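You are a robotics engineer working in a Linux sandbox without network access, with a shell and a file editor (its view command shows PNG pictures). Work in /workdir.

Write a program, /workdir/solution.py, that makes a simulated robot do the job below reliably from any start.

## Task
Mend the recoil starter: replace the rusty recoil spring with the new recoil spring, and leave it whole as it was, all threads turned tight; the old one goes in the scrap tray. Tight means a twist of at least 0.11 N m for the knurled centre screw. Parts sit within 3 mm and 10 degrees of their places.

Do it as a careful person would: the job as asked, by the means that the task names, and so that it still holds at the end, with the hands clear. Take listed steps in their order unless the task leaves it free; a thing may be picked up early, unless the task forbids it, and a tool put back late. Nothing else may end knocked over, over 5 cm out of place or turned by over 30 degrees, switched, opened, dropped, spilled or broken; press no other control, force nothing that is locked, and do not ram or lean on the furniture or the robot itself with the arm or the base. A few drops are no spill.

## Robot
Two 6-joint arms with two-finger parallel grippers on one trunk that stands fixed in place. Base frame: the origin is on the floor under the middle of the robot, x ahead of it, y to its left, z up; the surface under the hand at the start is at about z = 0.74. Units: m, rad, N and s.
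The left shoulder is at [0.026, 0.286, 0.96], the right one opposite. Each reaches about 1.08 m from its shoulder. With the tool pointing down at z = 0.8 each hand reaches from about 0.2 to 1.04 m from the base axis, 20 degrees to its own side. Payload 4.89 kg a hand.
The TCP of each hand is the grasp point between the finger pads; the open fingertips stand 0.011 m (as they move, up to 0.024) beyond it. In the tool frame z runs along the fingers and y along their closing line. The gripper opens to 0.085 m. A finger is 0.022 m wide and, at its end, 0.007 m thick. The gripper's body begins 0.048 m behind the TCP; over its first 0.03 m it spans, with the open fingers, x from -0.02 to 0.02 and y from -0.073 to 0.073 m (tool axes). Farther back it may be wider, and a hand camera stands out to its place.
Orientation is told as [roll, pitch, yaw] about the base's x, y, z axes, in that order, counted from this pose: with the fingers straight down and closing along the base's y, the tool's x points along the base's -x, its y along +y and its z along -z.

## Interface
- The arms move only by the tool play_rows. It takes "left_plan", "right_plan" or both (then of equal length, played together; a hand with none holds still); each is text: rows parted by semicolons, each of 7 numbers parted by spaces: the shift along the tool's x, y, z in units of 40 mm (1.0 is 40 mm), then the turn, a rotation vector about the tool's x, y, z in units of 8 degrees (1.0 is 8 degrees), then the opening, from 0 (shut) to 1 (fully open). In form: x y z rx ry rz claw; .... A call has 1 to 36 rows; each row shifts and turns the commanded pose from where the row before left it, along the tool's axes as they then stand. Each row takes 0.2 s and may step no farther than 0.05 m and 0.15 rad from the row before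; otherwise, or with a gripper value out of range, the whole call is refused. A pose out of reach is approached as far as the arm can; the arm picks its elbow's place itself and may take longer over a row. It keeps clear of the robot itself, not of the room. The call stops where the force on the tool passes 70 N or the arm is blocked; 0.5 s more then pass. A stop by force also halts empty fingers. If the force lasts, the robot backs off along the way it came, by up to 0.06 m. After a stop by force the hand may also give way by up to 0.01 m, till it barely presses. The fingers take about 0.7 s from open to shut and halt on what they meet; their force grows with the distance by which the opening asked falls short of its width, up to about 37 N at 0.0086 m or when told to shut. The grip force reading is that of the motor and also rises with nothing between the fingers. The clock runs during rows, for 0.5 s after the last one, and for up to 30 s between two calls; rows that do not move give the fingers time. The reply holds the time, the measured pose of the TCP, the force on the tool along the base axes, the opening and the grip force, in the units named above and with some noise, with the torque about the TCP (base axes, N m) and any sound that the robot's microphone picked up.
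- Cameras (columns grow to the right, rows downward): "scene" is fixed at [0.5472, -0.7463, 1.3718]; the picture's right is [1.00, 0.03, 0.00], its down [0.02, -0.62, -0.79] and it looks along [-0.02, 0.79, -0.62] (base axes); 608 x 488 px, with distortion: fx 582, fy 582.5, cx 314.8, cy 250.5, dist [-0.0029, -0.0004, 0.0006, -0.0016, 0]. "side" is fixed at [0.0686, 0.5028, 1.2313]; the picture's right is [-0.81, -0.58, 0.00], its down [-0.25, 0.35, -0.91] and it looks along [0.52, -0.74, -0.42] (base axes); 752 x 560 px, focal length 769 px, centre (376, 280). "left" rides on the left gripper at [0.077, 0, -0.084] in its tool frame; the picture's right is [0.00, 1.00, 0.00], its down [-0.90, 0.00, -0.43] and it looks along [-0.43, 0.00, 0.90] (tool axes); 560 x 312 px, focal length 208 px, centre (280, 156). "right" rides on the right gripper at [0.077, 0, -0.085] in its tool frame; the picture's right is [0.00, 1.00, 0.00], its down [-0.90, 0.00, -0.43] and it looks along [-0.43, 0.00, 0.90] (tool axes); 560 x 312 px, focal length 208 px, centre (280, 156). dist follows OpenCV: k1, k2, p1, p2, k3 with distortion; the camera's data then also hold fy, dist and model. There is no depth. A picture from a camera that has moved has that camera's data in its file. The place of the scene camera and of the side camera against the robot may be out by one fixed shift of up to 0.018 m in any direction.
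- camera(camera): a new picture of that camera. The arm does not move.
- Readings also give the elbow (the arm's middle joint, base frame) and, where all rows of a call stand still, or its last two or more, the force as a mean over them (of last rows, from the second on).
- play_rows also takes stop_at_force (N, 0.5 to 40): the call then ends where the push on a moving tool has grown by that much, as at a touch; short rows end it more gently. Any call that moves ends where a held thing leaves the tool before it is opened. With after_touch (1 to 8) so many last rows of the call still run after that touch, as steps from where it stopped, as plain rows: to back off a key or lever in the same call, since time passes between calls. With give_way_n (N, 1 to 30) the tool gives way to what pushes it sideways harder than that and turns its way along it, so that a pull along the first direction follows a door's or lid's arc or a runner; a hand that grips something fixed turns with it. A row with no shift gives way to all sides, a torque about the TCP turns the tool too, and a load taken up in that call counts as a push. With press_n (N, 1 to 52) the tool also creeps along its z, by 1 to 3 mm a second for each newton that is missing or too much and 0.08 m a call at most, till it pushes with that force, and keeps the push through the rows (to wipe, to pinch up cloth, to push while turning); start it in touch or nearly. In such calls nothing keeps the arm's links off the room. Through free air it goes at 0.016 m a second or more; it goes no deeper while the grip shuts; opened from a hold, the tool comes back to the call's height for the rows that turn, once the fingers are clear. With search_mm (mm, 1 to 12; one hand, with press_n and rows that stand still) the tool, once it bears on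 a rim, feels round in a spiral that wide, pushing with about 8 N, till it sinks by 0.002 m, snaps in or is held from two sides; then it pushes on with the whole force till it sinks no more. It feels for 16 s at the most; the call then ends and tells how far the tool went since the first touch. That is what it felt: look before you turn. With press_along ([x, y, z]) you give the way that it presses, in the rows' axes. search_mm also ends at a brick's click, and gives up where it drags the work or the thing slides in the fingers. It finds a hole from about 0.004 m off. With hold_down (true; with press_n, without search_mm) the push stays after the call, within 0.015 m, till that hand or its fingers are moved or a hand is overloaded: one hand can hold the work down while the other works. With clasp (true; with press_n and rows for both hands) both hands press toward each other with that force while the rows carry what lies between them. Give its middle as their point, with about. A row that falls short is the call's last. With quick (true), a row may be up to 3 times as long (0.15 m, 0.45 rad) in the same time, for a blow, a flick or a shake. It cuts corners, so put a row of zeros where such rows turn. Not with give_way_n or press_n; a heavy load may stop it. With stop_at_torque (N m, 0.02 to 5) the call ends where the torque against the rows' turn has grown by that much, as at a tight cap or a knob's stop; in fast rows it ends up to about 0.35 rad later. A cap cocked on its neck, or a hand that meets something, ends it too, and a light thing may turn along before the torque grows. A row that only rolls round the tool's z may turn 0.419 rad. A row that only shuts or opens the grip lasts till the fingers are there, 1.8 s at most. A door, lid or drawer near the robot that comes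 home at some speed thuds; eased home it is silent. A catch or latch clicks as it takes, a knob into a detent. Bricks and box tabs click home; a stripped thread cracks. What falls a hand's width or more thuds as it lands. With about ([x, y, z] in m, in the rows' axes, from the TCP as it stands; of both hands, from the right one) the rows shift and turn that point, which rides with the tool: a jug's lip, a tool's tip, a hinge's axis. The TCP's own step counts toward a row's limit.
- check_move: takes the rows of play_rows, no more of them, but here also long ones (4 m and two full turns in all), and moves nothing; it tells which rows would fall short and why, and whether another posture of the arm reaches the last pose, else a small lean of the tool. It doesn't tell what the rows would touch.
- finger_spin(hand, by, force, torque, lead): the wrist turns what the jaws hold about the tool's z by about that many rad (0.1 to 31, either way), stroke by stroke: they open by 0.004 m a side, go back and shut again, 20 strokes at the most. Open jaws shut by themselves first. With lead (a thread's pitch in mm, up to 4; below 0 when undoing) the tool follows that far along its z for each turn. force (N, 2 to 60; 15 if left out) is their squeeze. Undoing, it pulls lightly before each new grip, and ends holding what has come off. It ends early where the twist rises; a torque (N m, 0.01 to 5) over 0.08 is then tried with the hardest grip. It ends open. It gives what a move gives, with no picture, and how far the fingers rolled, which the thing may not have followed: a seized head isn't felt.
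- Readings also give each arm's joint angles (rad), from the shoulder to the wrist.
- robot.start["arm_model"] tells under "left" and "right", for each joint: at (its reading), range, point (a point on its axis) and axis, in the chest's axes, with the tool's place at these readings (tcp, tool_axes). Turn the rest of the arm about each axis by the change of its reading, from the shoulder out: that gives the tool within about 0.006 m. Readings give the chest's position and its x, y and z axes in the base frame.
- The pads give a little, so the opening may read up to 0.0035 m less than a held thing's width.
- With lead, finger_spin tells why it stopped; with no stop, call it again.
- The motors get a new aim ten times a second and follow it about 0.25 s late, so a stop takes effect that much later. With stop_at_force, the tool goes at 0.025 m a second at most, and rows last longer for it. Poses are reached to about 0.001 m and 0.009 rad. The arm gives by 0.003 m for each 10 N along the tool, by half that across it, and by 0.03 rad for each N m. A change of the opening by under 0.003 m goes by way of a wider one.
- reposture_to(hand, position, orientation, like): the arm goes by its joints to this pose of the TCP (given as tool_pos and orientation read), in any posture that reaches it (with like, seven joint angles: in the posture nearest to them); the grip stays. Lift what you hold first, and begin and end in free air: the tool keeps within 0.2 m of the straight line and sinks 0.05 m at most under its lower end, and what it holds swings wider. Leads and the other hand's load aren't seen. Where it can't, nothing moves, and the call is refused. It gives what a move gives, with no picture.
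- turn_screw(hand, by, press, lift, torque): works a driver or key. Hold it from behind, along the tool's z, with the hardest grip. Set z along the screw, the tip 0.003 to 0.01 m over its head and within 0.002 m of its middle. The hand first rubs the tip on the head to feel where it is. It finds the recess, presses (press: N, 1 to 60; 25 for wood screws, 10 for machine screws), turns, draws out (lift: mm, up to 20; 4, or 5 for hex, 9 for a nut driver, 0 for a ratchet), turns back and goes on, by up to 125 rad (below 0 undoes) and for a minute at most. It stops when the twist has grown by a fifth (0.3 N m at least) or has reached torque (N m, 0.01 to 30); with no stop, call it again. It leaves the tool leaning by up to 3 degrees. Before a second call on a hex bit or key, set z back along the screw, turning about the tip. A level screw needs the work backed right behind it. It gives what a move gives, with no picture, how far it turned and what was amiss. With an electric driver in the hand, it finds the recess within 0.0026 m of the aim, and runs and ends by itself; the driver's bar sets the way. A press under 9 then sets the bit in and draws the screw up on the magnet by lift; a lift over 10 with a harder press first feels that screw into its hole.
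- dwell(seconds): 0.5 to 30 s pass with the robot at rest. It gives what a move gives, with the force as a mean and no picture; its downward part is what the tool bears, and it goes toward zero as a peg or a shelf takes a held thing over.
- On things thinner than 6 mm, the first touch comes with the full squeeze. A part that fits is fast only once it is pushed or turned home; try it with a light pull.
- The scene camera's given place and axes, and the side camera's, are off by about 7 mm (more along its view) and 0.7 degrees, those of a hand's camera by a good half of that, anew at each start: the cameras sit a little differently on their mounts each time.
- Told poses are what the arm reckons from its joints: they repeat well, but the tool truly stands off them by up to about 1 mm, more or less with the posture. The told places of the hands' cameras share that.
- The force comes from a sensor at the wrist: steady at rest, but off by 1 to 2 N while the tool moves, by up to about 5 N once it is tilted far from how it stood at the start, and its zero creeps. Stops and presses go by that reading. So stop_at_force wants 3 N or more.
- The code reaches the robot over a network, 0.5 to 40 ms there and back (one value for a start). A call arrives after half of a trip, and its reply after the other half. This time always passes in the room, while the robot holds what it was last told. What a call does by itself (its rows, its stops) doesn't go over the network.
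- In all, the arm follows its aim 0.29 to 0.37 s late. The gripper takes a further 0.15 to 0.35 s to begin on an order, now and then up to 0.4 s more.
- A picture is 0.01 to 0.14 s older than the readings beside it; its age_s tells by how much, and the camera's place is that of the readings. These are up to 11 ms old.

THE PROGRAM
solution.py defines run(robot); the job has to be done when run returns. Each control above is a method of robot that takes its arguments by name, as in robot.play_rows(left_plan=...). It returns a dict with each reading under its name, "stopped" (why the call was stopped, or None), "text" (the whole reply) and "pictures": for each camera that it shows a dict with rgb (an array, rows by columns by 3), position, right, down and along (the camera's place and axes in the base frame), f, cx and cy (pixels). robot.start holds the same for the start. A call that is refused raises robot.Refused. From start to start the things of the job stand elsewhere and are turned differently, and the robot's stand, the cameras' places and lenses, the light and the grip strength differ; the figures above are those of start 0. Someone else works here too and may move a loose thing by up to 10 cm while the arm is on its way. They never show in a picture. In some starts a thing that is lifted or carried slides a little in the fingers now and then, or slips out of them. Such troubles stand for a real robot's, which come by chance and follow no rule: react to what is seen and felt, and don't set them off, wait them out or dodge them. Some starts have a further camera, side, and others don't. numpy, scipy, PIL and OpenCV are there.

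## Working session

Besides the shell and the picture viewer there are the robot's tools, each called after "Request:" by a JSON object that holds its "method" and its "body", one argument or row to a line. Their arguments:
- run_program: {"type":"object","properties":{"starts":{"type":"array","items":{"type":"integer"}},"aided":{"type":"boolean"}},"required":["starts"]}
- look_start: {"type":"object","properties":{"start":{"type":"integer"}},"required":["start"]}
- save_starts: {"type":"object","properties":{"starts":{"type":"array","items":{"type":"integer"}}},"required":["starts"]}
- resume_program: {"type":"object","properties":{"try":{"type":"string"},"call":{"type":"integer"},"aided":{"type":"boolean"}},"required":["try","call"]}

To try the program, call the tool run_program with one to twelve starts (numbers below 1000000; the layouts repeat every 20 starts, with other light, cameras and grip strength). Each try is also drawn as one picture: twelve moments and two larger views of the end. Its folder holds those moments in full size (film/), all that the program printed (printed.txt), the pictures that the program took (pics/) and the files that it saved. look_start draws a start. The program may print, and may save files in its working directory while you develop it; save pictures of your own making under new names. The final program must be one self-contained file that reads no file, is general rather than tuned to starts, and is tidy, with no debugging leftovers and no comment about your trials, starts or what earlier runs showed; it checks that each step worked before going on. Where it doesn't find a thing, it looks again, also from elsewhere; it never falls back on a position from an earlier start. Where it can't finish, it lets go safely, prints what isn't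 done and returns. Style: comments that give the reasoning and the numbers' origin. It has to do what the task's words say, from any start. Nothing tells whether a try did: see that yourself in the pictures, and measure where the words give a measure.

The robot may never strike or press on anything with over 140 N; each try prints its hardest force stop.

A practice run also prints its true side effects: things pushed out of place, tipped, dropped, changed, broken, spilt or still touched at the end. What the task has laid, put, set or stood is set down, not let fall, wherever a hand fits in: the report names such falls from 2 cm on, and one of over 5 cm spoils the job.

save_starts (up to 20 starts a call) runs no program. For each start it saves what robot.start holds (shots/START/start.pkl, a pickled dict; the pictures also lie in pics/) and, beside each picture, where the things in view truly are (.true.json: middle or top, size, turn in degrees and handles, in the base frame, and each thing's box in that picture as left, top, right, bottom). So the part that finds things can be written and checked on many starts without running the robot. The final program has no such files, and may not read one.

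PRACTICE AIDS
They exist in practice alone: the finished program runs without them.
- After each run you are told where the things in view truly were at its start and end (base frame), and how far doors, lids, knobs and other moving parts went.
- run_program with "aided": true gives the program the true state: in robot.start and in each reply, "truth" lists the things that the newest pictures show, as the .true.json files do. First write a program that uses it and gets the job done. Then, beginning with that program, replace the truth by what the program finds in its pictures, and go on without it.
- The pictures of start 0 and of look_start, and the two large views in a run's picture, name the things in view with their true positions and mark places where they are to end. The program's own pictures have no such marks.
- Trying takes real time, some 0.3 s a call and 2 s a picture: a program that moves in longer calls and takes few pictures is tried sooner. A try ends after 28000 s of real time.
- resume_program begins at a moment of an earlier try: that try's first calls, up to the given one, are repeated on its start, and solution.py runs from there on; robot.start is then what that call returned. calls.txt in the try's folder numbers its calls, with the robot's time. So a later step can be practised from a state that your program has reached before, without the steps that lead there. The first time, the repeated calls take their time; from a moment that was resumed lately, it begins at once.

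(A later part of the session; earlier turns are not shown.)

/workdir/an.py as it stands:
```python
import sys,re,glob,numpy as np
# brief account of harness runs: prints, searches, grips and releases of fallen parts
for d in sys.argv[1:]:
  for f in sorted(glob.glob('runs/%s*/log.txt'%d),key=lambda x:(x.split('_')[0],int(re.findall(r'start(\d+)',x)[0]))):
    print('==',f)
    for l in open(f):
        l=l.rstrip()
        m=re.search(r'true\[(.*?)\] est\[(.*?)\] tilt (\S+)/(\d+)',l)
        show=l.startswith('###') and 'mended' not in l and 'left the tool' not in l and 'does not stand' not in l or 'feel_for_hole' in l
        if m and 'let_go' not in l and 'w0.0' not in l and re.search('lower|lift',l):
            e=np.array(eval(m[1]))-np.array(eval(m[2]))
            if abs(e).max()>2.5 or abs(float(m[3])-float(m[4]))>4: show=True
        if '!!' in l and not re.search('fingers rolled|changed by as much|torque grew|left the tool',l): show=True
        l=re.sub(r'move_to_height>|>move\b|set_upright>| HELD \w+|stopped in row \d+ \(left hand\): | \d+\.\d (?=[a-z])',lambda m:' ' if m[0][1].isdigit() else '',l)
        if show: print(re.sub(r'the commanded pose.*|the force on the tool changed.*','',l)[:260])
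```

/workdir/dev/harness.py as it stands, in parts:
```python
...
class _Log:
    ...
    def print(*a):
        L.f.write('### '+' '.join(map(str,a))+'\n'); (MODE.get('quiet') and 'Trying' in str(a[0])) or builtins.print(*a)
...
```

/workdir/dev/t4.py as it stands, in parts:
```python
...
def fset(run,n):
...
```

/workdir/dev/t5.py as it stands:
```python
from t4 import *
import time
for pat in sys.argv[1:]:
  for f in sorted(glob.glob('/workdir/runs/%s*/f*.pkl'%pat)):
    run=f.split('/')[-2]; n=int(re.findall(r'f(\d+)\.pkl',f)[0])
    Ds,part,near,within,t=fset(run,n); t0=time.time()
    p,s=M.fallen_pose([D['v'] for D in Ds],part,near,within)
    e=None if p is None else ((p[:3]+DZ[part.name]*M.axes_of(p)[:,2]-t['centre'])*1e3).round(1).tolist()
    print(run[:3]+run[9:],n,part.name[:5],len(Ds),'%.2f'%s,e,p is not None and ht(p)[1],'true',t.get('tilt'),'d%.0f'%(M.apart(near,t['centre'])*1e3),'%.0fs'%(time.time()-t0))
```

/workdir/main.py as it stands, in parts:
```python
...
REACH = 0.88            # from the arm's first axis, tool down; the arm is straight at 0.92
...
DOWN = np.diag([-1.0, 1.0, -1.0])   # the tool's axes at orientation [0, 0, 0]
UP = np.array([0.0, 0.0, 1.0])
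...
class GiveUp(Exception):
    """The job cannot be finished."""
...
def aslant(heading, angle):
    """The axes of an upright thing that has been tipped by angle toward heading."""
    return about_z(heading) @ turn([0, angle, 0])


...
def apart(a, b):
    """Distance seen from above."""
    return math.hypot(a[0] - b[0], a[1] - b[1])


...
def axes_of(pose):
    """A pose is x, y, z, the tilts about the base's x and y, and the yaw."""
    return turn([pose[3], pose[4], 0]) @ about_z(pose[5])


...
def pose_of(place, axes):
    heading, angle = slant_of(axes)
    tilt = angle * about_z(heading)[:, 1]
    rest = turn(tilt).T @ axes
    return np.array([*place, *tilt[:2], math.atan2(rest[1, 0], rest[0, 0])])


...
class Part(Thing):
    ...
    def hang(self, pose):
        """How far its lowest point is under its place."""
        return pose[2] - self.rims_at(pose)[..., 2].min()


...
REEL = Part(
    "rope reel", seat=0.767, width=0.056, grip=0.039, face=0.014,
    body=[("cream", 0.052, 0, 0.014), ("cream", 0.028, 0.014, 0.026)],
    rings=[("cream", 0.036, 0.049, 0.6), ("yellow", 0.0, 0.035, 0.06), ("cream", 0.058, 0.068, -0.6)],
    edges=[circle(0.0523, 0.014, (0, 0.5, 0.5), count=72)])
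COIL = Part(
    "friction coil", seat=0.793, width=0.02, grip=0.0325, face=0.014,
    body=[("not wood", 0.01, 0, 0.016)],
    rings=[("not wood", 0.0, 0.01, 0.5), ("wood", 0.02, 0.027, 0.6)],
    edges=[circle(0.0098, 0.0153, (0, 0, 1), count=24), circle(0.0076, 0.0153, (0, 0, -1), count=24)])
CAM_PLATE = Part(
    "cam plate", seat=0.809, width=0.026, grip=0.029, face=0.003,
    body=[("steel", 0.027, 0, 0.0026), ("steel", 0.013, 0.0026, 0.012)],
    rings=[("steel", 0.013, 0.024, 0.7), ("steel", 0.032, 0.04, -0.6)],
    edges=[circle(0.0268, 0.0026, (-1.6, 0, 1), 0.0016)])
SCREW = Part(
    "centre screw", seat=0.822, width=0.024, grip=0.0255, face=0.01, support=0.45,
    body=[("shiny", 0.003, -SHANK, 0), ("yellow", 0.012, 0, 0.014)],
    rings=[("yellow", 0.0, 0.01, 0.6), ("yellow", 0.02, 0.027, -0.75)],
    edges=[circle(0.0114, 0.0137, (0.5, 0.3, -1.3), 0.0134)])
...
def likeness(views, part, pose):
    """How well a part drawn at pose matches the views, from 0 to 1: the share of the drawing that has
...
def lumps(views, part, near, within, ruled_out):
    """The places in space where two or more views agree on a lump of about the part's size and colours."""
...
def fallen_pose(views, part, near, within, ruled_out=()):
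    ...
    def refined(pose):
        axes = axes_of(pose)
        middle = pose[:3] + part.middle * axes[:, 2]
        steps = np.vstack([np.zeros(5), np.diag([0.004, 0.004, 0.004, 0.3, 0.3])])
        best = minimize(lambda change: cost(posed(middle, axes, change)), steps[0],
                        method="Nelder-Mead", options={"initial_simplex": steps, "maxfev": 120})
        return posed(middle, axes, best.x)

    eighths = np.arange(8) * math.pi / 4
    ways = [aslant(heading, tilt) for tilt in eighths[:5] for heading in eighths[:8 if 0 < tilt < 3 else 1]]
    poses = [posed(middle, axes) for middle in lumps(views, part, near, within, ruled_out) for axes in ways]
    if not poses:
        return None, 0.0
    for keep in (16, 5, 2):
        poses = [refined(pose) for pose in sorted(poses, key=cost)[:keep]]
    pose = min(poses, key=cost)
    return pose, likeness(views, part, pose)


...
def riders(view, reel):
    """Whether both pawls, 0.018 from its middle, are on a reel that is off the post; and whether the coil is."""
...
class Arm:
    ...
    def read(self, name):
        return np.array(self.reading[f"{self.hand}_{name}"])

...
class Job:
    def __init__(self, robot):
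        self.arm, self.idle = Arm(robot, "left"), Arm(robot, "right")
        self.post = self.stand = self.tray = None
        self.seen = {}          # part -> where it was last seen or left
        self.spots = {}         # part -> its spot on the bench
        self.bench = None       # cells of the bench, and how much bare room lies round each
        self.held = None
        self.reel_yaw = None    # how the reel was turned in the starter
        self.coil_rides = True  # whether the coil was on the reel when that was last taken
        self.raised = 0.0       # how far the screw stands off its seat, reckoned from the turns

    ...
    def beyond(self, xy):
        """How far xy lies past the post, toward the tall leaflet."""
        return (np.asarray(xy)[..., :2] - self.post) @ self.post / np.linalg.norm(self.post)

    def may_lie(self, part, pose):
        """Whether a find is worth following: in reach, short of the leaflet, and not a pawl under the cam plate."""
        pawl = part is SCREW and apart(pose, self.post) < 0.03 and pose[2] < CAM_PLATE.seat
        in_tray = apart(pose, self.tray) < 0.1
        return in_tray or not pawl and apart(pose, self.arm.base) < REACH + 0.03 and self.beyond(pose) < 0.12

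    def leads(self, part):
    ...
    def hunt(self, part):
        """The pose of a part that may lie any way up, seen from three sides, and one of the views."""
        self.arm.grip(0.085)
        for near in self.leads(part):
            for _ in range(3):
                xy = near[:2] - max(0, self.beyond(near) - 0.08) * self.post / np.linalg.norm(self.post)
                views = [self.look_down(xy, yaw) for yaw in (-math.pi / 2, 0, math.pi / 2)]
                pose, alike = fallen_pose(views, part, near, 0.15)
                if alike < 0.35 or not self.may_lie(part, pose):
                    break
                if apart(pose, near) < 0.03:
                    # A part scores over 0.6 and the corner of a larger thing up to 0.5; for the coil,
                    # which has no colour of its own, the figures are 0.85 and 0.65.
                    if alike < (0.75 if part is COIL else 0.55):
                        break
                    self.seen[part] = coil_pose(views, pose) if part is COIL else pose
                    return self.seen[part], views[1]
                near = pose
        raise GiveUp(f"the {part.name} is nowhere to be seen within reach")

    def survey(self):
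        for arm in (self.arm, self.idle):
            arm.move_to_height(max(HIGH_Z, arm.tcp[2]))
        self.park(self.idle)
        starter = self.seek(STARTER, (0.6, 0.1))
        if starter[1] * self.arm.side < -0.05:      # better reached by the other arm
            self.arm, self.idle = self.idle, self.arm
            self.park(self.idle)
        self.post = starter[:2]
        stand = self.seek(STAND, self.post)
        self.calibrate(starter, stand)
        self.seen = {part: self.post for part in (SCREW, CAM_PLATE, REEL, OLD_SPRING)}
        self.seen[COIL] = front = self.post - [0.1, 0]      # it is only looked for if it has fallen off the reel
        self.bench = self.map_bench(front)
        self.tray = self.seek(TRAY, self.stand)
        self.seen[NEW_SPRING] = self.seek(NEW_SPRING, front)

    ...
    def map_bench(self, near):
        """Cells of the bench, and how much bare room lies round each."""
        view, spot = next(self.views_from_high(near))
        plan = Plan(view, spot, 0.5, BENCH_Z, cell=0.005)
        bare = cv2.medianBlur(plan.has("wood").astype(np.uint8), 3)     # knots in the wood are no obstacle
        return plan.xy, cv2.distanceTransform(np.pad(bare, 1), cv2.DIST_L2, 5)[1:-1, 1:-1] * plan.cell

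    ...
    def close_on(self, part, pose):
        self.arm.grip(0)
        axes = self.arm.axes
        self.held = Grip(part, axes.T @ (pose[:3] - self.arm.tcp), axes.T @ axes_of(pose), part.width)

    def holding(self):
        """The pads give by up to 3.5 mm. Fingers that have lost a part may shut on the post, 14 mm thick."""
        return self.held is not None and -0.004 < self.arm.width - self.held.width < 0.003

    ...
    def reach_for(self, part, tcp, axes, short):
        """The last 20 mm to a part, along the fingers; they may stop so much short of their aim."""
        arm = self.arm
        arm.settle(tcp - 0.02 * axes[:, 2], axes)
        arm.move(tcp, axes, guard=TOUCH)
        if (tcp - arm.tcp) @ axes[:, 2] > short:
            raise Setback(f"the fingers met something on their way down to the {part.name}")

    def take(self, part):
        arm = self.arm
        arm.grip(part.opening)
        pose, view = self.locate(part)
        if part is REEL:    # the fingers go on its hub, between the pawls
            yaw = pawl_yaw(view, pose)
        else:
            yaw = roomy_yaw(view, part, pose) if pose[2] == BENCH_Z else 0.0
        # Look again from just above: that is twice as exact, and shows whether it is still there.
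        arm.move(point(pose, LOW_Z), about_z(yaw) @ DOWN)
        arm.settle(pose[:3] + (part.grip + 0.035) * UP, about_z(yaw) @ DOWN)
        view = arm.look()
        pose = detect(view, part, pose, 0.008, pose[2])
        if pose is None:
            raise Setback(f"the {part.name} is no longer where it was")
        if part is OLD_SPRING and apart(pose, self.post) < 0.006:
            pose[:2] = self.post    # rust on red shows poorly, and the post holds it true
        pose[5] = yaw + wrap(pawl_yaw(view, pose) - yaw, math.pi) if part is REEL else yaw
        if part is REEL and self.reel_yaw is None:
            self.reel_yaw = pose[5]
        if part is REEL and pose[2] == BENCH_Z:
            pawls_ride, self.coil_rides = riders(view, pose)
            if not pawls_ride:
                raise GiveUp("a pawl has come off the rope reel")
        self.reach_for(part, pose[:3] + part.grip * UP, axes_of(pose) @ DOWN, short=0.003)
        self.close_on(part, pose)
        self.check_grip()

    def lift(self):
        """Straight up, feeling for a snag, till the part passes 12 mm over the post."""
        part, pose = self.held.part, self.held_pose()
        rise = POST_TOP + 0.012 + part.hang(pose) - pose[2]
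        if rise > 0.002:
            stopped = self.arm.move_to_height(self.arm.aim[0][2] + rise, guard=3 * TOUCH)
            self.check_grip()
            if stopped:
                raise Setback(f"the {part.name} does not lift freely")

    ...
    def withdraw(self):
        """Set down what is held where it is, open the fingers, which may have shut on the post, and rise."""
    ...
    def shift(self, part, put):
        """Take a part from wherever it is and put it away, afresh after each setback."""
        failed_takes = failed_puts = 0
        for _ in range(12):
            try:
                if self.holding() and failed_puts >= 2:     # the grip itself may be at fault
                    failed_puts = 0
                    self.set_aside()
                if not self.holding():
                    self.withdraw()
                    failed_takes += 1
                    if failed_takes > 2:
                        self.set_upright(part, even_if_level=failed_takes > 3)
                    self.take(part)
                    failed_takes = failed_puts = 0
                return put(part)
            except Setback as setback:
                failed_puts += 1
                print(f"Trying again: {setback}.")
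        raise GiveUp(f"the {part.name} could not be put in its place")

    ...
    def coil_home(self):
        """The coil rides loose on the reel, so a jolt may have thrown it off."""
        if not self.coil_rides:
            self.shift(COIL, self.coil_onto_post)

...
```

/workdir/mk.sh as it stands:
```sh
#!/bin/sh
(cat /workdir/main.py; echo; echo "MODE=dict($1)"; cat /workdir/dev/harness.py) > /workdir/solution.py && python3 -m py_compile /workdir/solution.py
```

Request:
{"method": "run_program", "body": {
  "starts": [0,4,11,16],
  "aided": true
}}

```text
start 0: the program ran to its end; ended at 843 s after 328 calls; force stops 0; side effects: none; picture: runs/034_start0/film.png
truly, at the start (base frame, m): new recoil spring middle [0.454, 0.042, 0.747], turned -13.0 degrees; rope reel middle [0.61, 0.02, 0.785], turned -90.0 degrees; yellow starter pawl middle [0.61, 0.002, 0.8], turned -90.0 degrees; yellow starter pawl middle [0.61, 0.038, 0.8], turned 90.0 degrees; friction coil middle [0.61, 0.02, 0.801], turned -90.0 degrees; cam plate middle [0.61, 0.02, 0.815], turned -90.0 degrees; knurled centre screw middle [0.61, 0.02, 0.823], turned -90.0 degrees; scrap tray top [0.57, -0.285, 0.744], turned 90.0 degrees; scrap tray middle [0.57, -0.285, 0.754], turned -90.0 degrees; starter leaflet middle [0.849, -0.085, 0.873], turned -77.0 degrees
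truly, at the end (base frame, m): new recoil spring middle [0.454, 0.042, 0.747], turned -13.0 degrees; rope reel middle [0.61, 0.02, 0.785], turned -88.0 degrees; yellow starter pawl middle [0.611, 0.002, 0.8], turned -86.0 degrees; yellow starter pawl middle [0.609, 0.038, 0.8], turned 93.0 degrees; friction coil middle [0.61, 0.02, 0.801], turned 128.0 degrees; cam plate middle [0.609, 0.02, 0.815], turned -90.0 degrees; knurled centre screw middle [0.601, -0.145, 0.763], turned 83.0 degrees; scrap tray top [0.57, -0.285, 0.744], turned 90.0 degrees; starter leaflet middle [0.849, -0.085, 0.873], turned -77.0 degrees; scrap tray middle [0.57, -0.285, 0.754], turned -90.0 degrees; bronze pivot bush middle [0.64, -0.62, 0.757], turned -90.0 degrees
The starter is mended, and the rusty spring is in the scrap tray.

start 4: the program ran to its end; ended at 474 s after 140 calls; force stops 0; side effects: none; picture: runs/034_start4/film.png
truly, at the start (base frame, m): new recoil spring middle [0.375, 0.118, 0.747], turned 137.0 degrees; rope reel middle [0.51, 0.12, 0.785], turned -90.0 degrees; yellow starter pawl middle [0.51, 0.102, 0.8], turned -90.0 degrees; yellow starter pawl middle [0.51, 0.139, 0.8], turned 90.0 degrees; friction coil middle [0.51, 0.12, 0.801], turned -90.0 degrees; cam plate middle [0.51, 0.12, 0.815], turned -90.0 degrees; knurled centre screw middle [0.51, 0.12, 0.823], turned -90.0 degrees; scrap tray top [0.47, -0.185, 0.744], turned 90.0 degrees; scrap tray middle [0.47, -0.185, 0.754], turned -90.0 degrees; starter leaflet middle [0.784, 0.072, 0.873], turned -99.0 degrees; starter grips carton middle [0.95, 0.45, 0.78], turned -83.0 degrees
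truly, at the end (base frame, m): new recoil spring middle [0.375, 0.118, 0.747], turned 137.0 degrees; rope reel middle [0.428, 0.047, 0.778], turned -77.0 degrees; yellow starter pawl middle [0.427, 0.025, 0.788], turned -79.0 degrees; yellow starter pawl middle [0.419, 0.06, 0.797], turned 104.0 degrees; friction coil middle [0.341, -0.051, 0.748], turned 53.0 degrees; cam plate middle [0.435, 0.306, 0.746], turned -90.0 degrees; knurled centre screw middle [0.5, -0.045, 0.763], turned 26.0 degrees; rusty recoil spring middle [0.51, 0.12, 0.761], turned -90.0 degrees; scrap tray top [0.47, -0.185, 0.744], turned 90.0 degrees; bronze pivot bush middle [0.54, -0.57, 0.757], turned -90.0 degrees; bronze pivot bush middle [0.54, -0.52, 0.757], turned -90.0 degrees; rubber damper middle [0.598, -0.57, 0.756], turned -90.0 degrees; rubber damper middle [0.598, -0.52, 0.756], turned -90.0 degrees; needle bearing middle [0.656, -0.67, 0.773], turned -90.0 degrees; blue retaining cap middle [0.656, -0.57, 0.754], turned -90.0 degrees; blue retaining cap middle [0.656, -0.52, 0.754], turned -90.0 degrees
Stopped: the rope reel has fallen over and shed its pawls. Not done: take the reel off; put the reel back; see that the friction coil is on the post; put the cam plate back.

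start 11: the program ran to its end; ended at 545 s after 194 calls; force stops 0; side effects: none; picture: runs/034_start11/film.png
truly, at the start (base frame, m): new recoil spring middle [0.341, 0.043, 0.747], turned -96.0 degrees; rope reel middle [0.51, 0.12, 0.785], turned -90.0 degrees; yellow starter pawl middle [0.51, 0.102, 0.8], turned -90.0 degrees; yellow starter pawl middle [0.51, 0.139, 0.8], turned 90.0 degrees; friction coil middle [0.51, 0.12, 0.801], turned -90.0 degrees; cam plate middle [0.51, 0.12, 0.815], turned -90.0 degrees; knurled centre screw middle [0.51, 0.12, 0.823], turned -90.0 degrees; scrap tray top [0.47, -0.185, 0.744], turned 90.0 degrees; scrap tray middle [0.47, -0.185, 0.754], turned -90.0 degrees; starter leaflet middle [0.778, 0.114, 0.873], turned -82.0 degrees
truly, at the end (base frame, m): new recoil spring middle [0.341, 0.043, 0.747], turned -96.0 degrees; rope reel middle [0.51, 0.121, 0.785], turned 88.0 degrees; yellow starter pawl middle [0.51, 0.139, 0.8], turned 89.0 degrees; yellow starter pawl middle [0.51, 0.102, 0.8], turned -93.0 degrees; friction coil middle [0.529, 0.121, 0.802], turned 89.0 degrees; cam plate middle [0.51, 0.12, 0.816], turned -90.0 degrees; knurled centre screw middle [0.5, -0.045, 0.763], turned -11.0 degrees; scrap tray top [0.47, -0.185, 0.744], turned 90.0 degrees; starter leaflet middle [0.778, 0.114, 0.873], turned -82.0 degrees; scrap tray middle [0.47, -0.185, 0.754], turned -90.0 degrees; bronze pivot bush middle [0.54, -0.57, 0.757], turned -90.0 degrees; bronze pivot bush middle [0.54, -0.52, 0.757], turned -90.0 degrees; rubber damper middle [0.598, -0.57, 0.756], turned -90.0 degrees; rubber damper middle [0.598, -0.52, 0.756], turned -90.0 degrees; needle bearing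 middle [0.656, -0.67, 0.773], turned -90.0 degrees; blue retaining cap middle [0.656, -0.57, 0.754], turned -90.0 degrees
The starter is mended, and the rusty spring is in the scrap tray.

start 16: the program ran to its end; ended at 733 s after 279 calls; force stops 0; side effects: none; picture: runs/034_start16/film.png
truly, at the start (base frame, m): new recoil spring middle [0.409, 0.037, 0.747], turned -149.0 degrees; rope reel middle [0.56, 0.07, 0.785], turned -90.0 degrees; yellow starter pawl middle [0.56, 0.052, 0.8], turned -90.0 degrees; yellow starter pawl middle [0.56, 0.088, 0.8], turned 90.0 degrees; friction coil middle [0.56, 0.07, 0.801], turned -90.0 degrees; cam plate middle [0.56, 0.07, 0.815], turned -90.0 degrees; knurled centre screw middle [0.56, 0.07, 0.823], turned -90.0 degrees; scrap tray top [0.52, -0.235, 0.744], turned 90.0 degrees; scrap tray middle [0.52, -0.235, 0.754], turned -90.0 degrees; starter leaflet middle [0.789, 0.073, 0.873], turned -100.0 degrees; bronze pivot bush middle [0.59, -0.57, 0.757], turned -90.0 degrees; rubber damper middle [0.648, -0.57, 0.756], turned -90.0 degrees
truly, at the end (base frame, m): new recoil spring middle [0.409, 0.037, 0.747], turned -149.0 degrees; rope reel middle [0.56, 0.07, 0.785], turned 90.0 degrees; yellow starter pawl middle [0.56, 0.088, 0.8], turned 90.0 degrees; yellow starter pawl middle [0.56, 0.051, 0.8], turned -92.0 degrees; friction coil middle [0.371, 0.2, 0.749], turned 99.0 degrees; cam plate middle [0.506, 0.254, 0.746], turned -90.0 degrees; knurled centre screw middle [0.55, -0.095, 0.763], turned -10.0 degrees; scrap tray top [0.52, -0.235, 0.744], turned 90.0 degrees; scrap tray middle [0.52, -0.235, 0.754], turned -90.0 degrees; starter leaflet middle [0.789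, 0.073, 0.873], turned -100.0 degrees; bronze pivot bush middle [0.59, -0.57, 0.757], turned -90.0 degrees; bronze pivot bush middle [0.59, -0.62, 0.757], turned -90.0 degrees; rubber damper middle [0.648, -0.57, 0.756], turned -90.0 degrees; rubber damper middle [0.648, -0.62, 0.756], turned -90.0 degrees
Stopped: the friction coil is nowhere to be seen within reach. Not done: see that the friction coil is on the post; put the cam plate back.
```

```bash
cd /workdir; python3 an.py 034 | grep -v 'out of reach' | cut -c1-230 | head -90
```

```text
== runs/034_start0/log.txt
### DROP call 100 z872 rope reel onto_bench carry 0/11: [-107.0, -84.0] z765 tilt 9 yaw -90.0; [-110.0, -103.0] z780 tilt 9 yaw -89.0; [-110.0, -66.0] z781 tilt 9 yaw 90.0; [-237.0, -128.0] z750 tilt 90 yaw -155.0
### FALLEN 116 rope reel views 3 like 0.79 err [-1.3, -0.6, 2.4] slant [-153.0, 11.0] true [-107.0, -84.0] z765 tilt 9
### FALLEN 122 rope reel views 3 like 0.85 err [-1.2, 0.3, 1.4] slant [-164.0, 10.0] true [-107.0, -84.0] z765 tilt 9
### FALLEN 190 friction coil views 3 like 0.47 err [173.5, 310.5, 2.4] slant [-164.0, 114.0] true [-237.0, -128.0] z750 tilt 90
### FALLEN 196 friction coil views 3 like 0.43 err [263.2, 204.1, 0.0] slant [94.0, 90.0] true [-237.0, -128.0] z750 tilt 90
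### FALLEN 202 friction coil views 3 like 0.42 err [215.5, 308.9, 1.1] slant [146.0, 21.0] true [-237.0, -128.0] z750 tilt 90
### FALLEN 206 friction coil views 1 like 0.00
### FALLEN 208 friction coil views 2 like 0.78 err [0.4, 0.7, 1.4] slant [-136.0, 80.0] true [-237.0, -128.0] z750 tilt 90
### FALLEN 215 friction coil views 3 like 0.78 err [-0.9, -0.1, 0.7] slant [42.0, 85.0] true [-237.0, -128.0] z750 tilt 90
### DROP call 230 z862 friction coil coil_home carry 7/20: [-202.0, 50.0] z750 tilt 90 yaw 9.0
### FALLEN 240 friction coil views 3 like 0.80 err [-0.4, 0.3, 1.0] slant [-179.0, 93.0] true [-202.0, 50.0] z750 tilt 90
### FALLEN 246 friction coil views 3 like 0.74 err [0.0, 0.3, 0.1] slant [-5.0, 90.0] true [-202.0, 50.0] z750 tilt 90
### FALLEN 250 friction coil views 1 like 0.00
### FALLEN 252 friction coil views 2 like 0.66 err [-1.0, 0.3, 0.6] slant [40.0, 86.0] true [-202.0, 50.0] z750 tilt 90
### FALLEN 259 friction coil views 3 like 0.77 err [-0.3, 0.3, 0.8] slant [179.0, 96.0] true [-202.0, 50.0] z750 tilt 90
### FALLEN 277 friction coil views 3 like 0.75 err [-0.1, -0.2, 0.3] slant [-3.0, 88.0] true [-165.0, 262.0] z750 tilt 90
322  onto_post>insert>feel_for_hole p[608.3, 20.1, 837.9] o[0.01, -0.0, -0.0] w26.0 F[-0.7, -0.5, 0.8] p true[-0.6, -0.4, 28.9] est[0.3, -0.7, 28.8] tilt 1/1 !! the left tool went since the first touch: [-0.0014, -0.0005, 0.0001] 
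== runs/034_start4/log.txt
### DROP call 119 z872 rope reel onto_bench carry 1/11: [-82.0, -73.0] z778 tilt 26 yaw -77.0; [-83.0, -95.0] z788 tilt 26 yaw -79.0; [-91.0, -60.0] z797 tilt 26 yaw 104.0; [-169.0, -171.0] z748 tilt 0 yaw 53.0
### FALLEN 135 rope reel views 3 like 0.55 err [17.4, 32.4, 16.7] slant [59.0, 75.0] true [-82.0, -73.0] z778 tilt 26
### Stopped: the rope reel has fallen over and shed its pawls. Not done: take the reel off; put the reel back; see that the friction coil is on the post; put the cam plate back.
== runs/034_start11/log.txt
### DROP call 90 z872 rope reel onto_bench carry 6/10: [-124.0, 35.0] z762 tilt 5 yaw -86.0; [-124.0, 17.0] z778 tilt 5 yaw -85.0; [-127.0, 54.0] z777 tilt 5 yaw 93.0; [-141.0, 33.0] z777 tilt 5 yaw -81.0
### FALLEN 106 rope reel views 3 like 0.81 err [-0.6, -0.1, 1.6] slant [-170.0, 6.0] true [-124.0, 35.0] z762 tilt 5
### FALLEN 112 rope reel views 3 like 0.78 err [-0.4, 0.2, 1.8] slant [-176.0, 7.0] true [-124.0, 35.0] z762 tilt 5
188  onto_post>insert>feel_for_hole p[509.0, 120.5, 839.0] o[-0.01, 0.01, -0.01] w26.1 F[-0.4, 0.3, 0.7] p true[-1.1, -0.2, 29.0] est[-0.2, 0.6, 29.3] tilt 11/1 !! the left tool went since the first touch: [-0.0008, 0.0007, -0.002
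189  onto_post>insert>lower>move p[509.0, 120.5, 839.0] o[-0.01, 0.0, -0.01] w26.1 F[0.1, 0.1, -0.1] p true[-1.1, -0.3, 29.0] est[-0.2, 0.6, 29.3] tilt 11/0 !! 
== runs/034_start16/log.txt
### DROP call 98 z872 rope reel onto_bench carry 6/11: [-110.0, 82.0] z765 tilt 8 yaw -91.0; [-113.0, 64.0] z781 tilt 8 yaw -90.0; [-113.0, 101.0] z779 tilt 8 yaw 87.0; [-189.0, 131.0] z750 tilt 90 yaw 99.0
### FALLEN 114 rope reel views 3 like 0.85 err [0.9, -0.4, -16.5] slant [-19.0, 179.0] true [-110.0, 82.0] z765 tilt 8
### FALLEN 120 rope reel views 3 like 0.86 err [-0.5, -0.2, 0.7] slant [167.0, 9.0] true [-110.0, 82.0] z765 tilt 8
### Trying again: something lies where the rope reel was to go.
### FALLEN 193 friction coil views 3 like 0.70 err [177.1, -293.9, 21.5] slant [-4.0, 176.0] true [-189.0, 131.0] z749 tilt 90
### FALLEN 199 friction coil views 3 like 0.69 err [178.5, -296.1, 23.9] slant [165.0, 59.0] true [-189.0, 131.0] z749 tilt 90
### FALLEN 203 friction coil views 1 like 0.00
### FALLEN 205 friction coil views 2 like 0.75 err [-0.2, -1.0, 1.5] slant [91.0, 163.0] true [-189.0, 131.0] z749 tilt 90
### FALLEN 212 friction coil views 3 like 0.75 err [-0.0, -1.2, 1.0] slant [179.0, 90.0] true [-189.0, 131.0] z749 tilt 90
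### FALLEN 215 friction coil views 3 like 0.50 err [199.2, -309.1, 3.1] slant [85.0, 148.0] true [-189.0, 131.0] z749 tilt 90
### FALLEN 222 friction coil views 3 like 0.60 err [158.1, -314.2, 1.4] slant [2.0, 93.0] true [-189.0, 131.0] z749 tilt 90
### FALLEN 228 friction coil views 3 like 0.65 err [178.3, -295.0, 22.2] slant [-156.0, 61.0] true [-189.0, 131.0] z749 tilt 90
### FALLEN 234 friction coil views 3 like 0.63 err [179.3, -295.8, 22.3] slant [117.0, 44.0] true [-189.0, 131.0] z749 tilt 90
### FALLEN 237 friction coil views 4 like 0.50 err [448.8, -424.1, 2.6] slant [55.0, 104.0] true [-189.0, 131.0] z749 tilt 90
### FALLEN 239 friction coil views 5 like 0.43 err [54.4, -154.6, 1.8] slant [-102.0, 19.0] true [-189.0, 131.0] z749 tilt 90
### FALLEN 246 friction coil views 3 like 0.83 err [-0.2, -3.2, 1.2] slant [-170.0, 91.0] true [-189.0, 131.0] z749 tilt 90
### FALLEN 252 friction coil views 3 like 0.75 err [-0.3, -0.9, 1.3] slant [1.0, 88.0] true [-189.0, 131.0] z749 tilt 90
### FALLEN 255 friction coil views 6 like 0.47 err [143.2, 37.7, 1.5] slant [-127.0, 165.0] true [-189.0, 131.0] z749 tilt 90
### FALLEN 262 friction coil views 3 like 0.76 err [1.7, -1.5, 1.9] slant [19.0, 83.0] true [-189.0, 131.0] z749 tilt 90
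### FALLEN 268 friction coil views 3 like 0.73 err [-0.5, -0.5, 1.0] slant [163.0, 90.0] true [-189.0, 131.0] z749 tilt 90
### FALLEN 271 friction coil views 7 like 0.55 err [159.6, -276.7, 1.7] slant [-179.0, 96.0] true [-189.0, 131.0] z749 tilt 90
### FALLEN 278 friction coil views 3 like 0.74 err [178.9, -296.1, 24.0] slant [-139.0, 149.0] true [-189.0, 131.0] z749 tilt 90
### Stopped: the friction coil is nowhere to be seen within reach. Not done: see that the friction coil is on the post; put the cam plate back.
```

```bash
cd /workdir/dev; python3 t4.py 034_start4:135 034_start16:114
```

```text
034_start4:135 0.5539786974866039 (array([0.436, 0.065, 0.79 ]), (59, 75)) [0.428, 0.047, 0.778]
034_start16:114 0.8508003821851536 (array([0.451, 0.151, 0.766]), (-19, 179)) [0.45, 0.151, 0.765]
```

View /workdir/m.png

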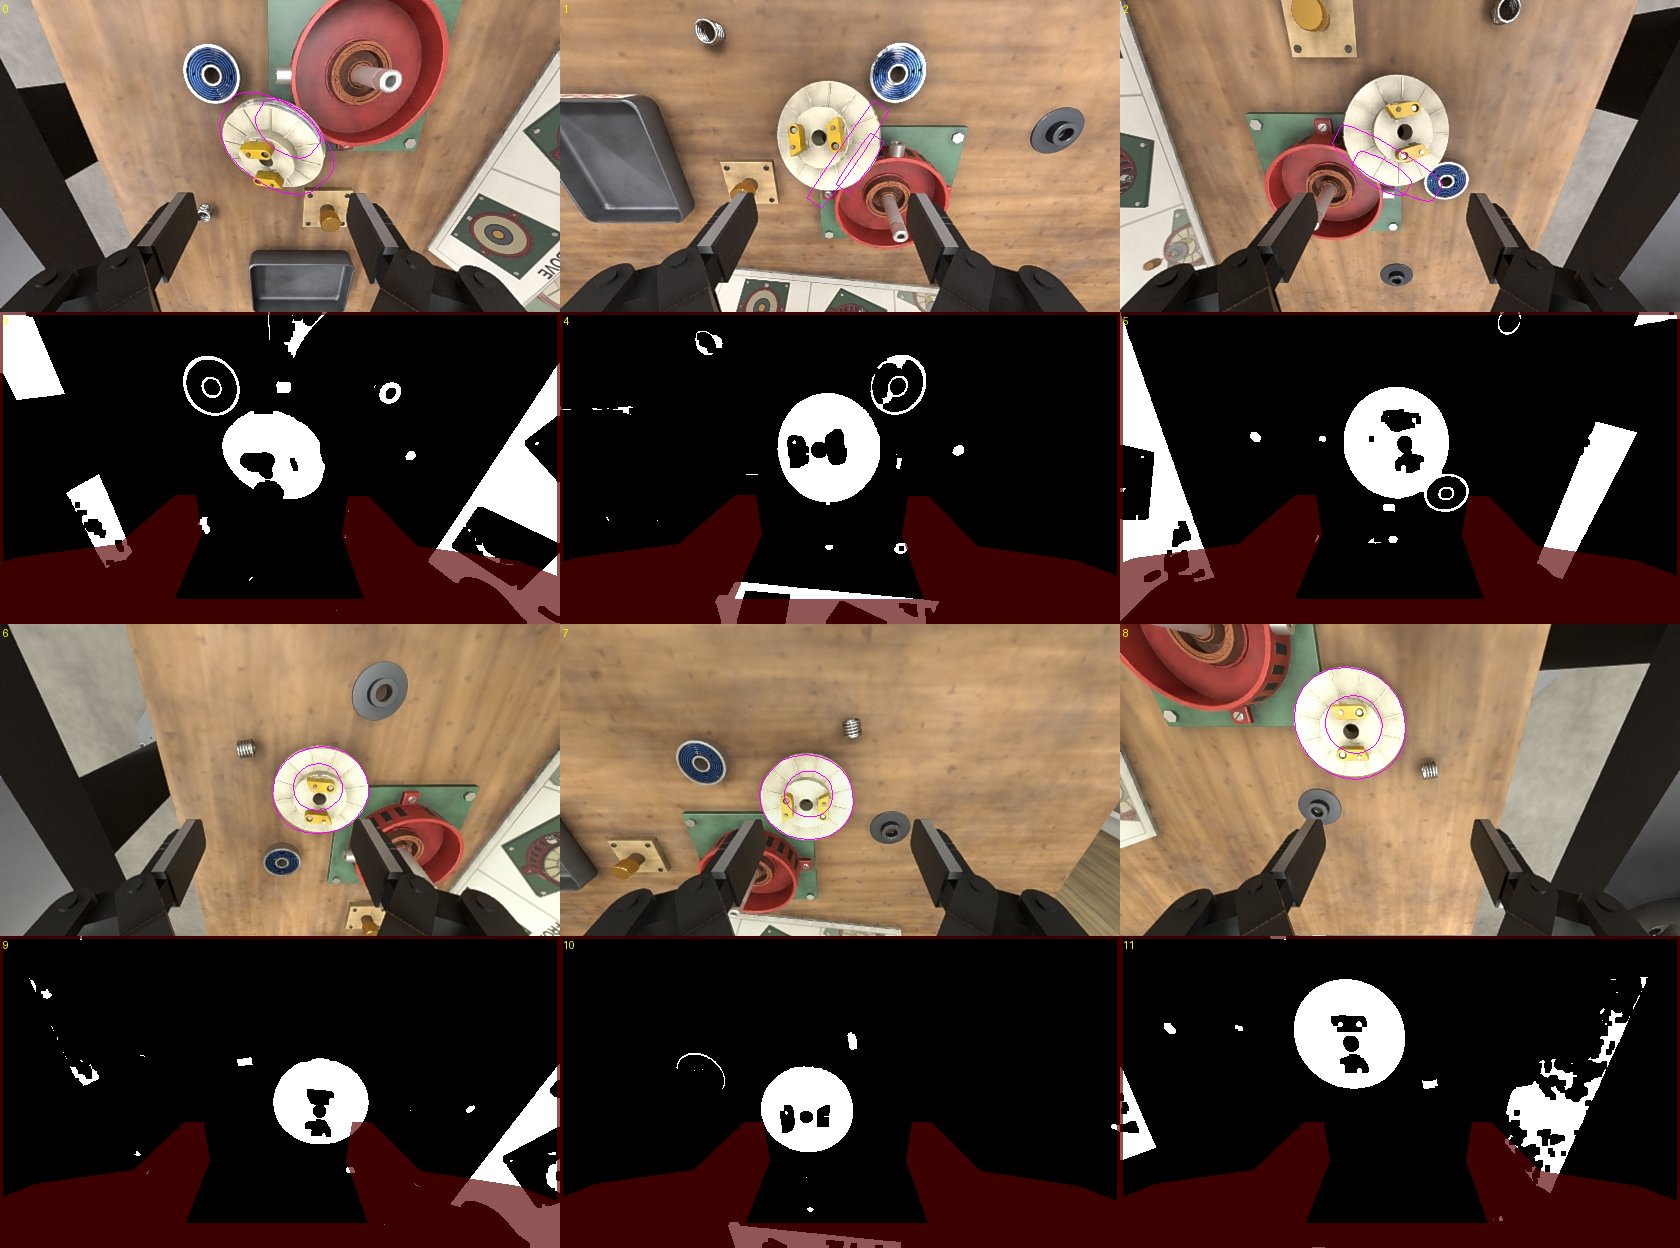

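```bash
cd /workdir/dev; cat > t14.py <<'E'
from t4 import *
Ds,part,near,within,t=fset('034_start4',135); V=[D['v'] for D in Ds]
print(t['centre'],[x.round(3) for x in M.lumps(V,part,near,within,())])
for h in range(0,360,30):
    ax=M.aslant(math.radians(h),math.radians(26)); p=M.pose_of(np.array(t['centre'])-0.018*ax[:,2],ax)
    print(h,round(M.likeness(V,part,p),2),round(p[2]-part.hang(p),4))
E
python3 t14.py
```

```text
[0.428, 0.047, 0.778] [array([0.443, 0.063, 0.786]), array([0.285, 0.039, 0.826]), array([0.367, 0.045, 0.746])]
0 0.43 0.739
30 0.41 0.739
60 0.4 0.739
90 0.42 0.739
120 0.45 0.739
150 0.49 0.739
180 0.56 0.739
210 0.71 0.739
240 0.7 0.739
270 0.55 0.739
300 0.48 0.739
330 0.45 0.739
```

```bash
cd /workdir; python3 - <<'E'
s=open('main.py').read()
def rep(a,b):
    global s
    assert s.count(a)==1,(s.count(a),a)
    s=s.replace(a,b)
rep('''np.diag([0.004, 0.004, 0.004, 0.3, 0.3])])''','''np.diag(3 * [part.radius / 4] + 2 * [0.3])])''')
rep('''    ways = [aslant(heading, tilt) for tilt in eighths[:5] for heading in eighths[:8 if 0 < tilt < 3 else 1]]
''','''    tilts = eighths[:2] / 2 if part is REEL else eighths[:5]    # a reel that has gone right over is past saving
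    ways = [aslant(heading, tilt) for tilt in tilts for heading in eighths[:8 if 0 < tilt < 3 else 1]]
''')
rep('''                    # A part scores over 0.6 and the corner of a larger thing up to 0.5; for the coil,
                    # which has no colour of its own, the figures are 0.85 and 0.65.
                    if alike < (0.75 if part is COIL else 0.55):
''','''                    # A part scores over 0.6 and the corner of a larger thing up to 0.5; for the coil,
                    # which has no colour of its own, the figures are 0.72 and 0.65.
                    if alike < (0.68 if part is COIL else 0.55):
''')
rep('''        """Whether a find is worth following: in reach, short of the leaflet, and not a pawl under the cam plate."""
        pawl = part is SCREW and apart(pose, self.post) < 0.03 and pose[2] < CAM_PLATE.seat
        in_tray = apart(pose, self.tray) < 0.1
        return in_tray or not pawl and apart(pose, self.arm.base) < REACH + 0.03 and self.beyond(pose) < 0.12
''','''        """Whether a find is worth following: no known look-alike, in reach and short of the leaflet."""
        if part is SCREW and apart(pose, self.post) < 0.03 and pose[2] < CAM_PLATE.seat:
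            return False    # a pawl
        if part is COIL and apart(pose, self.stand) < 0.04:
            return False    # the screw
        return apart(pose, self.tray) < 0.1 or (apart(pose, self.arm.base) < REACH + 0.03 and self.beyond(pose) < 0.12)
''')
rep('''        self.seen[COIL] = front = self.post - [0.1, 0]      # it is only looked for if it has fallen off the reel
        self.bench = self.map_bench(front)
''','''        self.seen[COIL] = front = self.post - [0.1, 0]      # where to begin, should it ever have to be looked for
        self.bench = self.map_bench(front)
''')
rep('''        self.coil_rides = True  # whether the coil was on the reel when that was last taken
''','''        self.coil_rides = True  # whether the coil goes along on the reel
        self.jolted = False     # whether moving the reel has met with a setback
''')
rep('''            pawls_ride, self.coil_rides = riders(view, pose)
            if not pawls_ride:
                raise GiveUp("a pawl has come off the rope reel")
''','''            pawls_show, coil_shows = riders(view, pose)
            if not pawls_show:
                raise GiveUp("a pawl has come off the rope reel")
            if self.coil_rides and (self.jolted or not coil_shows):
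                self.take_coil_off(pose)
                return self.take(part)
''')
rep('''    def lift(self):''','''    def take_coil_off(self, reel):
        """After a jolt the coil may stand anywhere between the pawls, or be gone. The fingers
        find out by shutting there, and from then on the coil is moved by itself."""
        self.coil_rides = False
        pose = reel + [0, 0, COIL.seat - REEL.seat, 0, 0, 0]
        self.reach_for(COIL, pose[:3] + COIL.grip * UP, axes_of(reel) @ DOWN, short=0.003)
        self.close_on(COIL, pose)
        if self.holding():
            self.shift(COIL, self.onto_bench)
        self.held = None
        self.withdraw()

    def lift(self):''')
rep('''                failed_puts += 1
''','''                failed_puts += 1
                self.jolted |= part is REEL
''')
rep('''        """The coil rides loose on the reel, so a jolt may have thrown it off."""
''','')
open('main.py','w').write(s)
E
cd dev; python3 t5.py 029 031 032_start1 033_start9 034 2>&1 | awk '$4==3 && $3!="frict"' | cut -c1-110; python3 t4.py 033_start0:112 033_start0:134 033_start4:117
```

```text
0290 78 centr 3 0.81 [-0.6, 0.3, -0.9] 179 true 180 d19 1s
0290 98 centr 3 0.79 [-0.5, -0.2, -0.2] 176 true 180 d1 1s
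0290 113 centr 3 0.79 [-0.6, 0.2, -0.5] 174 true 180 d0 1s
0290 128 centr 3 0.76 [0.2, 1.2, -8.7] 12 true 180 d0 1s
0290 143 centr 3 0.79 [-0.5, 0.0, -0.0] 173 true 180 d0 1s
0290 158 centr 3 0.79 [-0.2, 0.3, -0.8] 174 true 180 d0 1s
0290 173 centr 3 0.76 [-0.2, 0.2, -8.9] 2 true 180 d1 1s
0290 188 centr 3 0.78 [0.7, -0.2, -0.8] 175 true 180 d1 1s
0292 72 centr 3 0.74 [-0.5, 1.5, -0.1] 90 true 90 d53 1s
0292 78 centr 3 0.73 [-0.7, 2.0, 0.2] 86 true 90 d1 1s
0292 102 centr 3 0.71 [-0.6, -0.0, 0.0] 89 true 90 d1 1s
0292 126 centr 3 0.90 [1.5, 0.5, -0.9] 10 true 0 d1 1s
0292 150 centr 3 0.90 [2.0, 1.4, -1.8] 10 true 0 d2 1s
0292 175 centr 3 0.90 [1.6, 1.2, -1.2] 12 true 0 d3 1s
0292 201 centr 3 0.89 [1.2, 0.2, -1.5] 12 true 0 d3 1s
0292 228 centr 3 0.89 [1.3, 0.5, -1.4] 12 true 0 d3 1s
0292 252 centr 3 0.89 [1.1, 0.9, -1.2] 9 true 0 d2 1s
0299 71 centr 3 0.81 [0.7, 0.7, 0.0] 83 true 90 d66 1s
0299 77 centr 3 0.81 [0.2, 0.8, -0.1] 85 true 90 d2 1s
0299 101 centr 3 0.79 [0.4, -0.5, -0.0] 86 true 90 d1 1s
0299 123 centr 3 0.92 [0.1, -0.1, -1.0] 4 true 0 d1 1s
03214 74 centr 3 0.81 [-0.6, 0.3, 1.2] 65 true 51 d69 1s
03214 80 centr 3 0.79 [-1.1, 0.5, 1.2] 63 true 51 d2 1s
03214 424 centr 3 0.77 [0.1, 1.0, 0.0] 83 true 90 d13 1s
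03214 448 centr 3 0.72 [0.4, -0.1, 0.0] 89 true 90 d1 1s
03217 78 centr 3 0.79 [0.1, -0.8, -1.4] 144 true 141 d51 1s
03217 84 centr 3 0.78 [-0.1, -0.8, -2.5] 148 true 141 d0 1s
03217 107 centr 3 0.64 [-0.4, 0.9, 1.9] 170 true 180 d14 1s
03217 127 centr 3 0.81 [-0.6, 0.4, 1.0] 61 true 51 d18 1s
03217 467 centr 3 0.77 [0.1, 0.2, 0.6] 93 true 90 d55 1s
03217 473 centr 3 0.75 [-0.3, 1.6, 0.0] 84 true 90 d1 1s
03217 498 centr 3 0.65 [-0.8, -0.7, 0.0] 88 true 90 d8 1s
0339 113 rope  3 0.95 [-11.1, -3.6, 20.3] 31 true 150 d79 2s
0339 119 rope  3 0.95 [-10.9, -3.4, 20.2] 31 true 150 d10 2s
0340 116 rope  3 0.79 [-1.4, -0.3, 1.9] 10 true 9 d58 2s
0340 122 rope  3 0.85 [-1.3, 0.0, 1.7] 10 true 9 d2 2s
03411 106 rope  3 0.81 [-0.4, -0.5, 1.6] 6 true 5 d51 1s
03411 112 rope  3 0.78 [-0.4, 0.4, 1.2] 6 true 5 d1 2s
03416 114 rope  3 0.87 [-0.4, -0.5, 0.8] 9 true 8 d58 2s
03416 120 rope  3 0.86 [-0.7, -0.2, 1.0] 9 true 8 d1 2s
0344 135 rope  3 0.82 [0.1, -0.1, 1.3] 27 true 26 d13 2s
033_start0:112 0.8351079586892266 (array([ 0.513, -0.047,  0.749]), (154, 10)) [0.511, -0.047, 0.766]
033_start0:134 0.853568413729128 (array([0.445, 0.294, 0.741]), (57, 1)) [0.446, 0.294, 0.758]
033_start4:117 0.8146935004483169 (array([0.421, 0.033, 0.749]), (-142, 10)) [0.418, 0.032, 0.766]
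```

```bash
cd /workdir; ./mk.sh "drop=('rope reel',),tops=('onto_bench',),phases=(0,1,0),quiet=1,steps=[0,1,2,3,4,7,8,9]"
```

```text
(no output)
```

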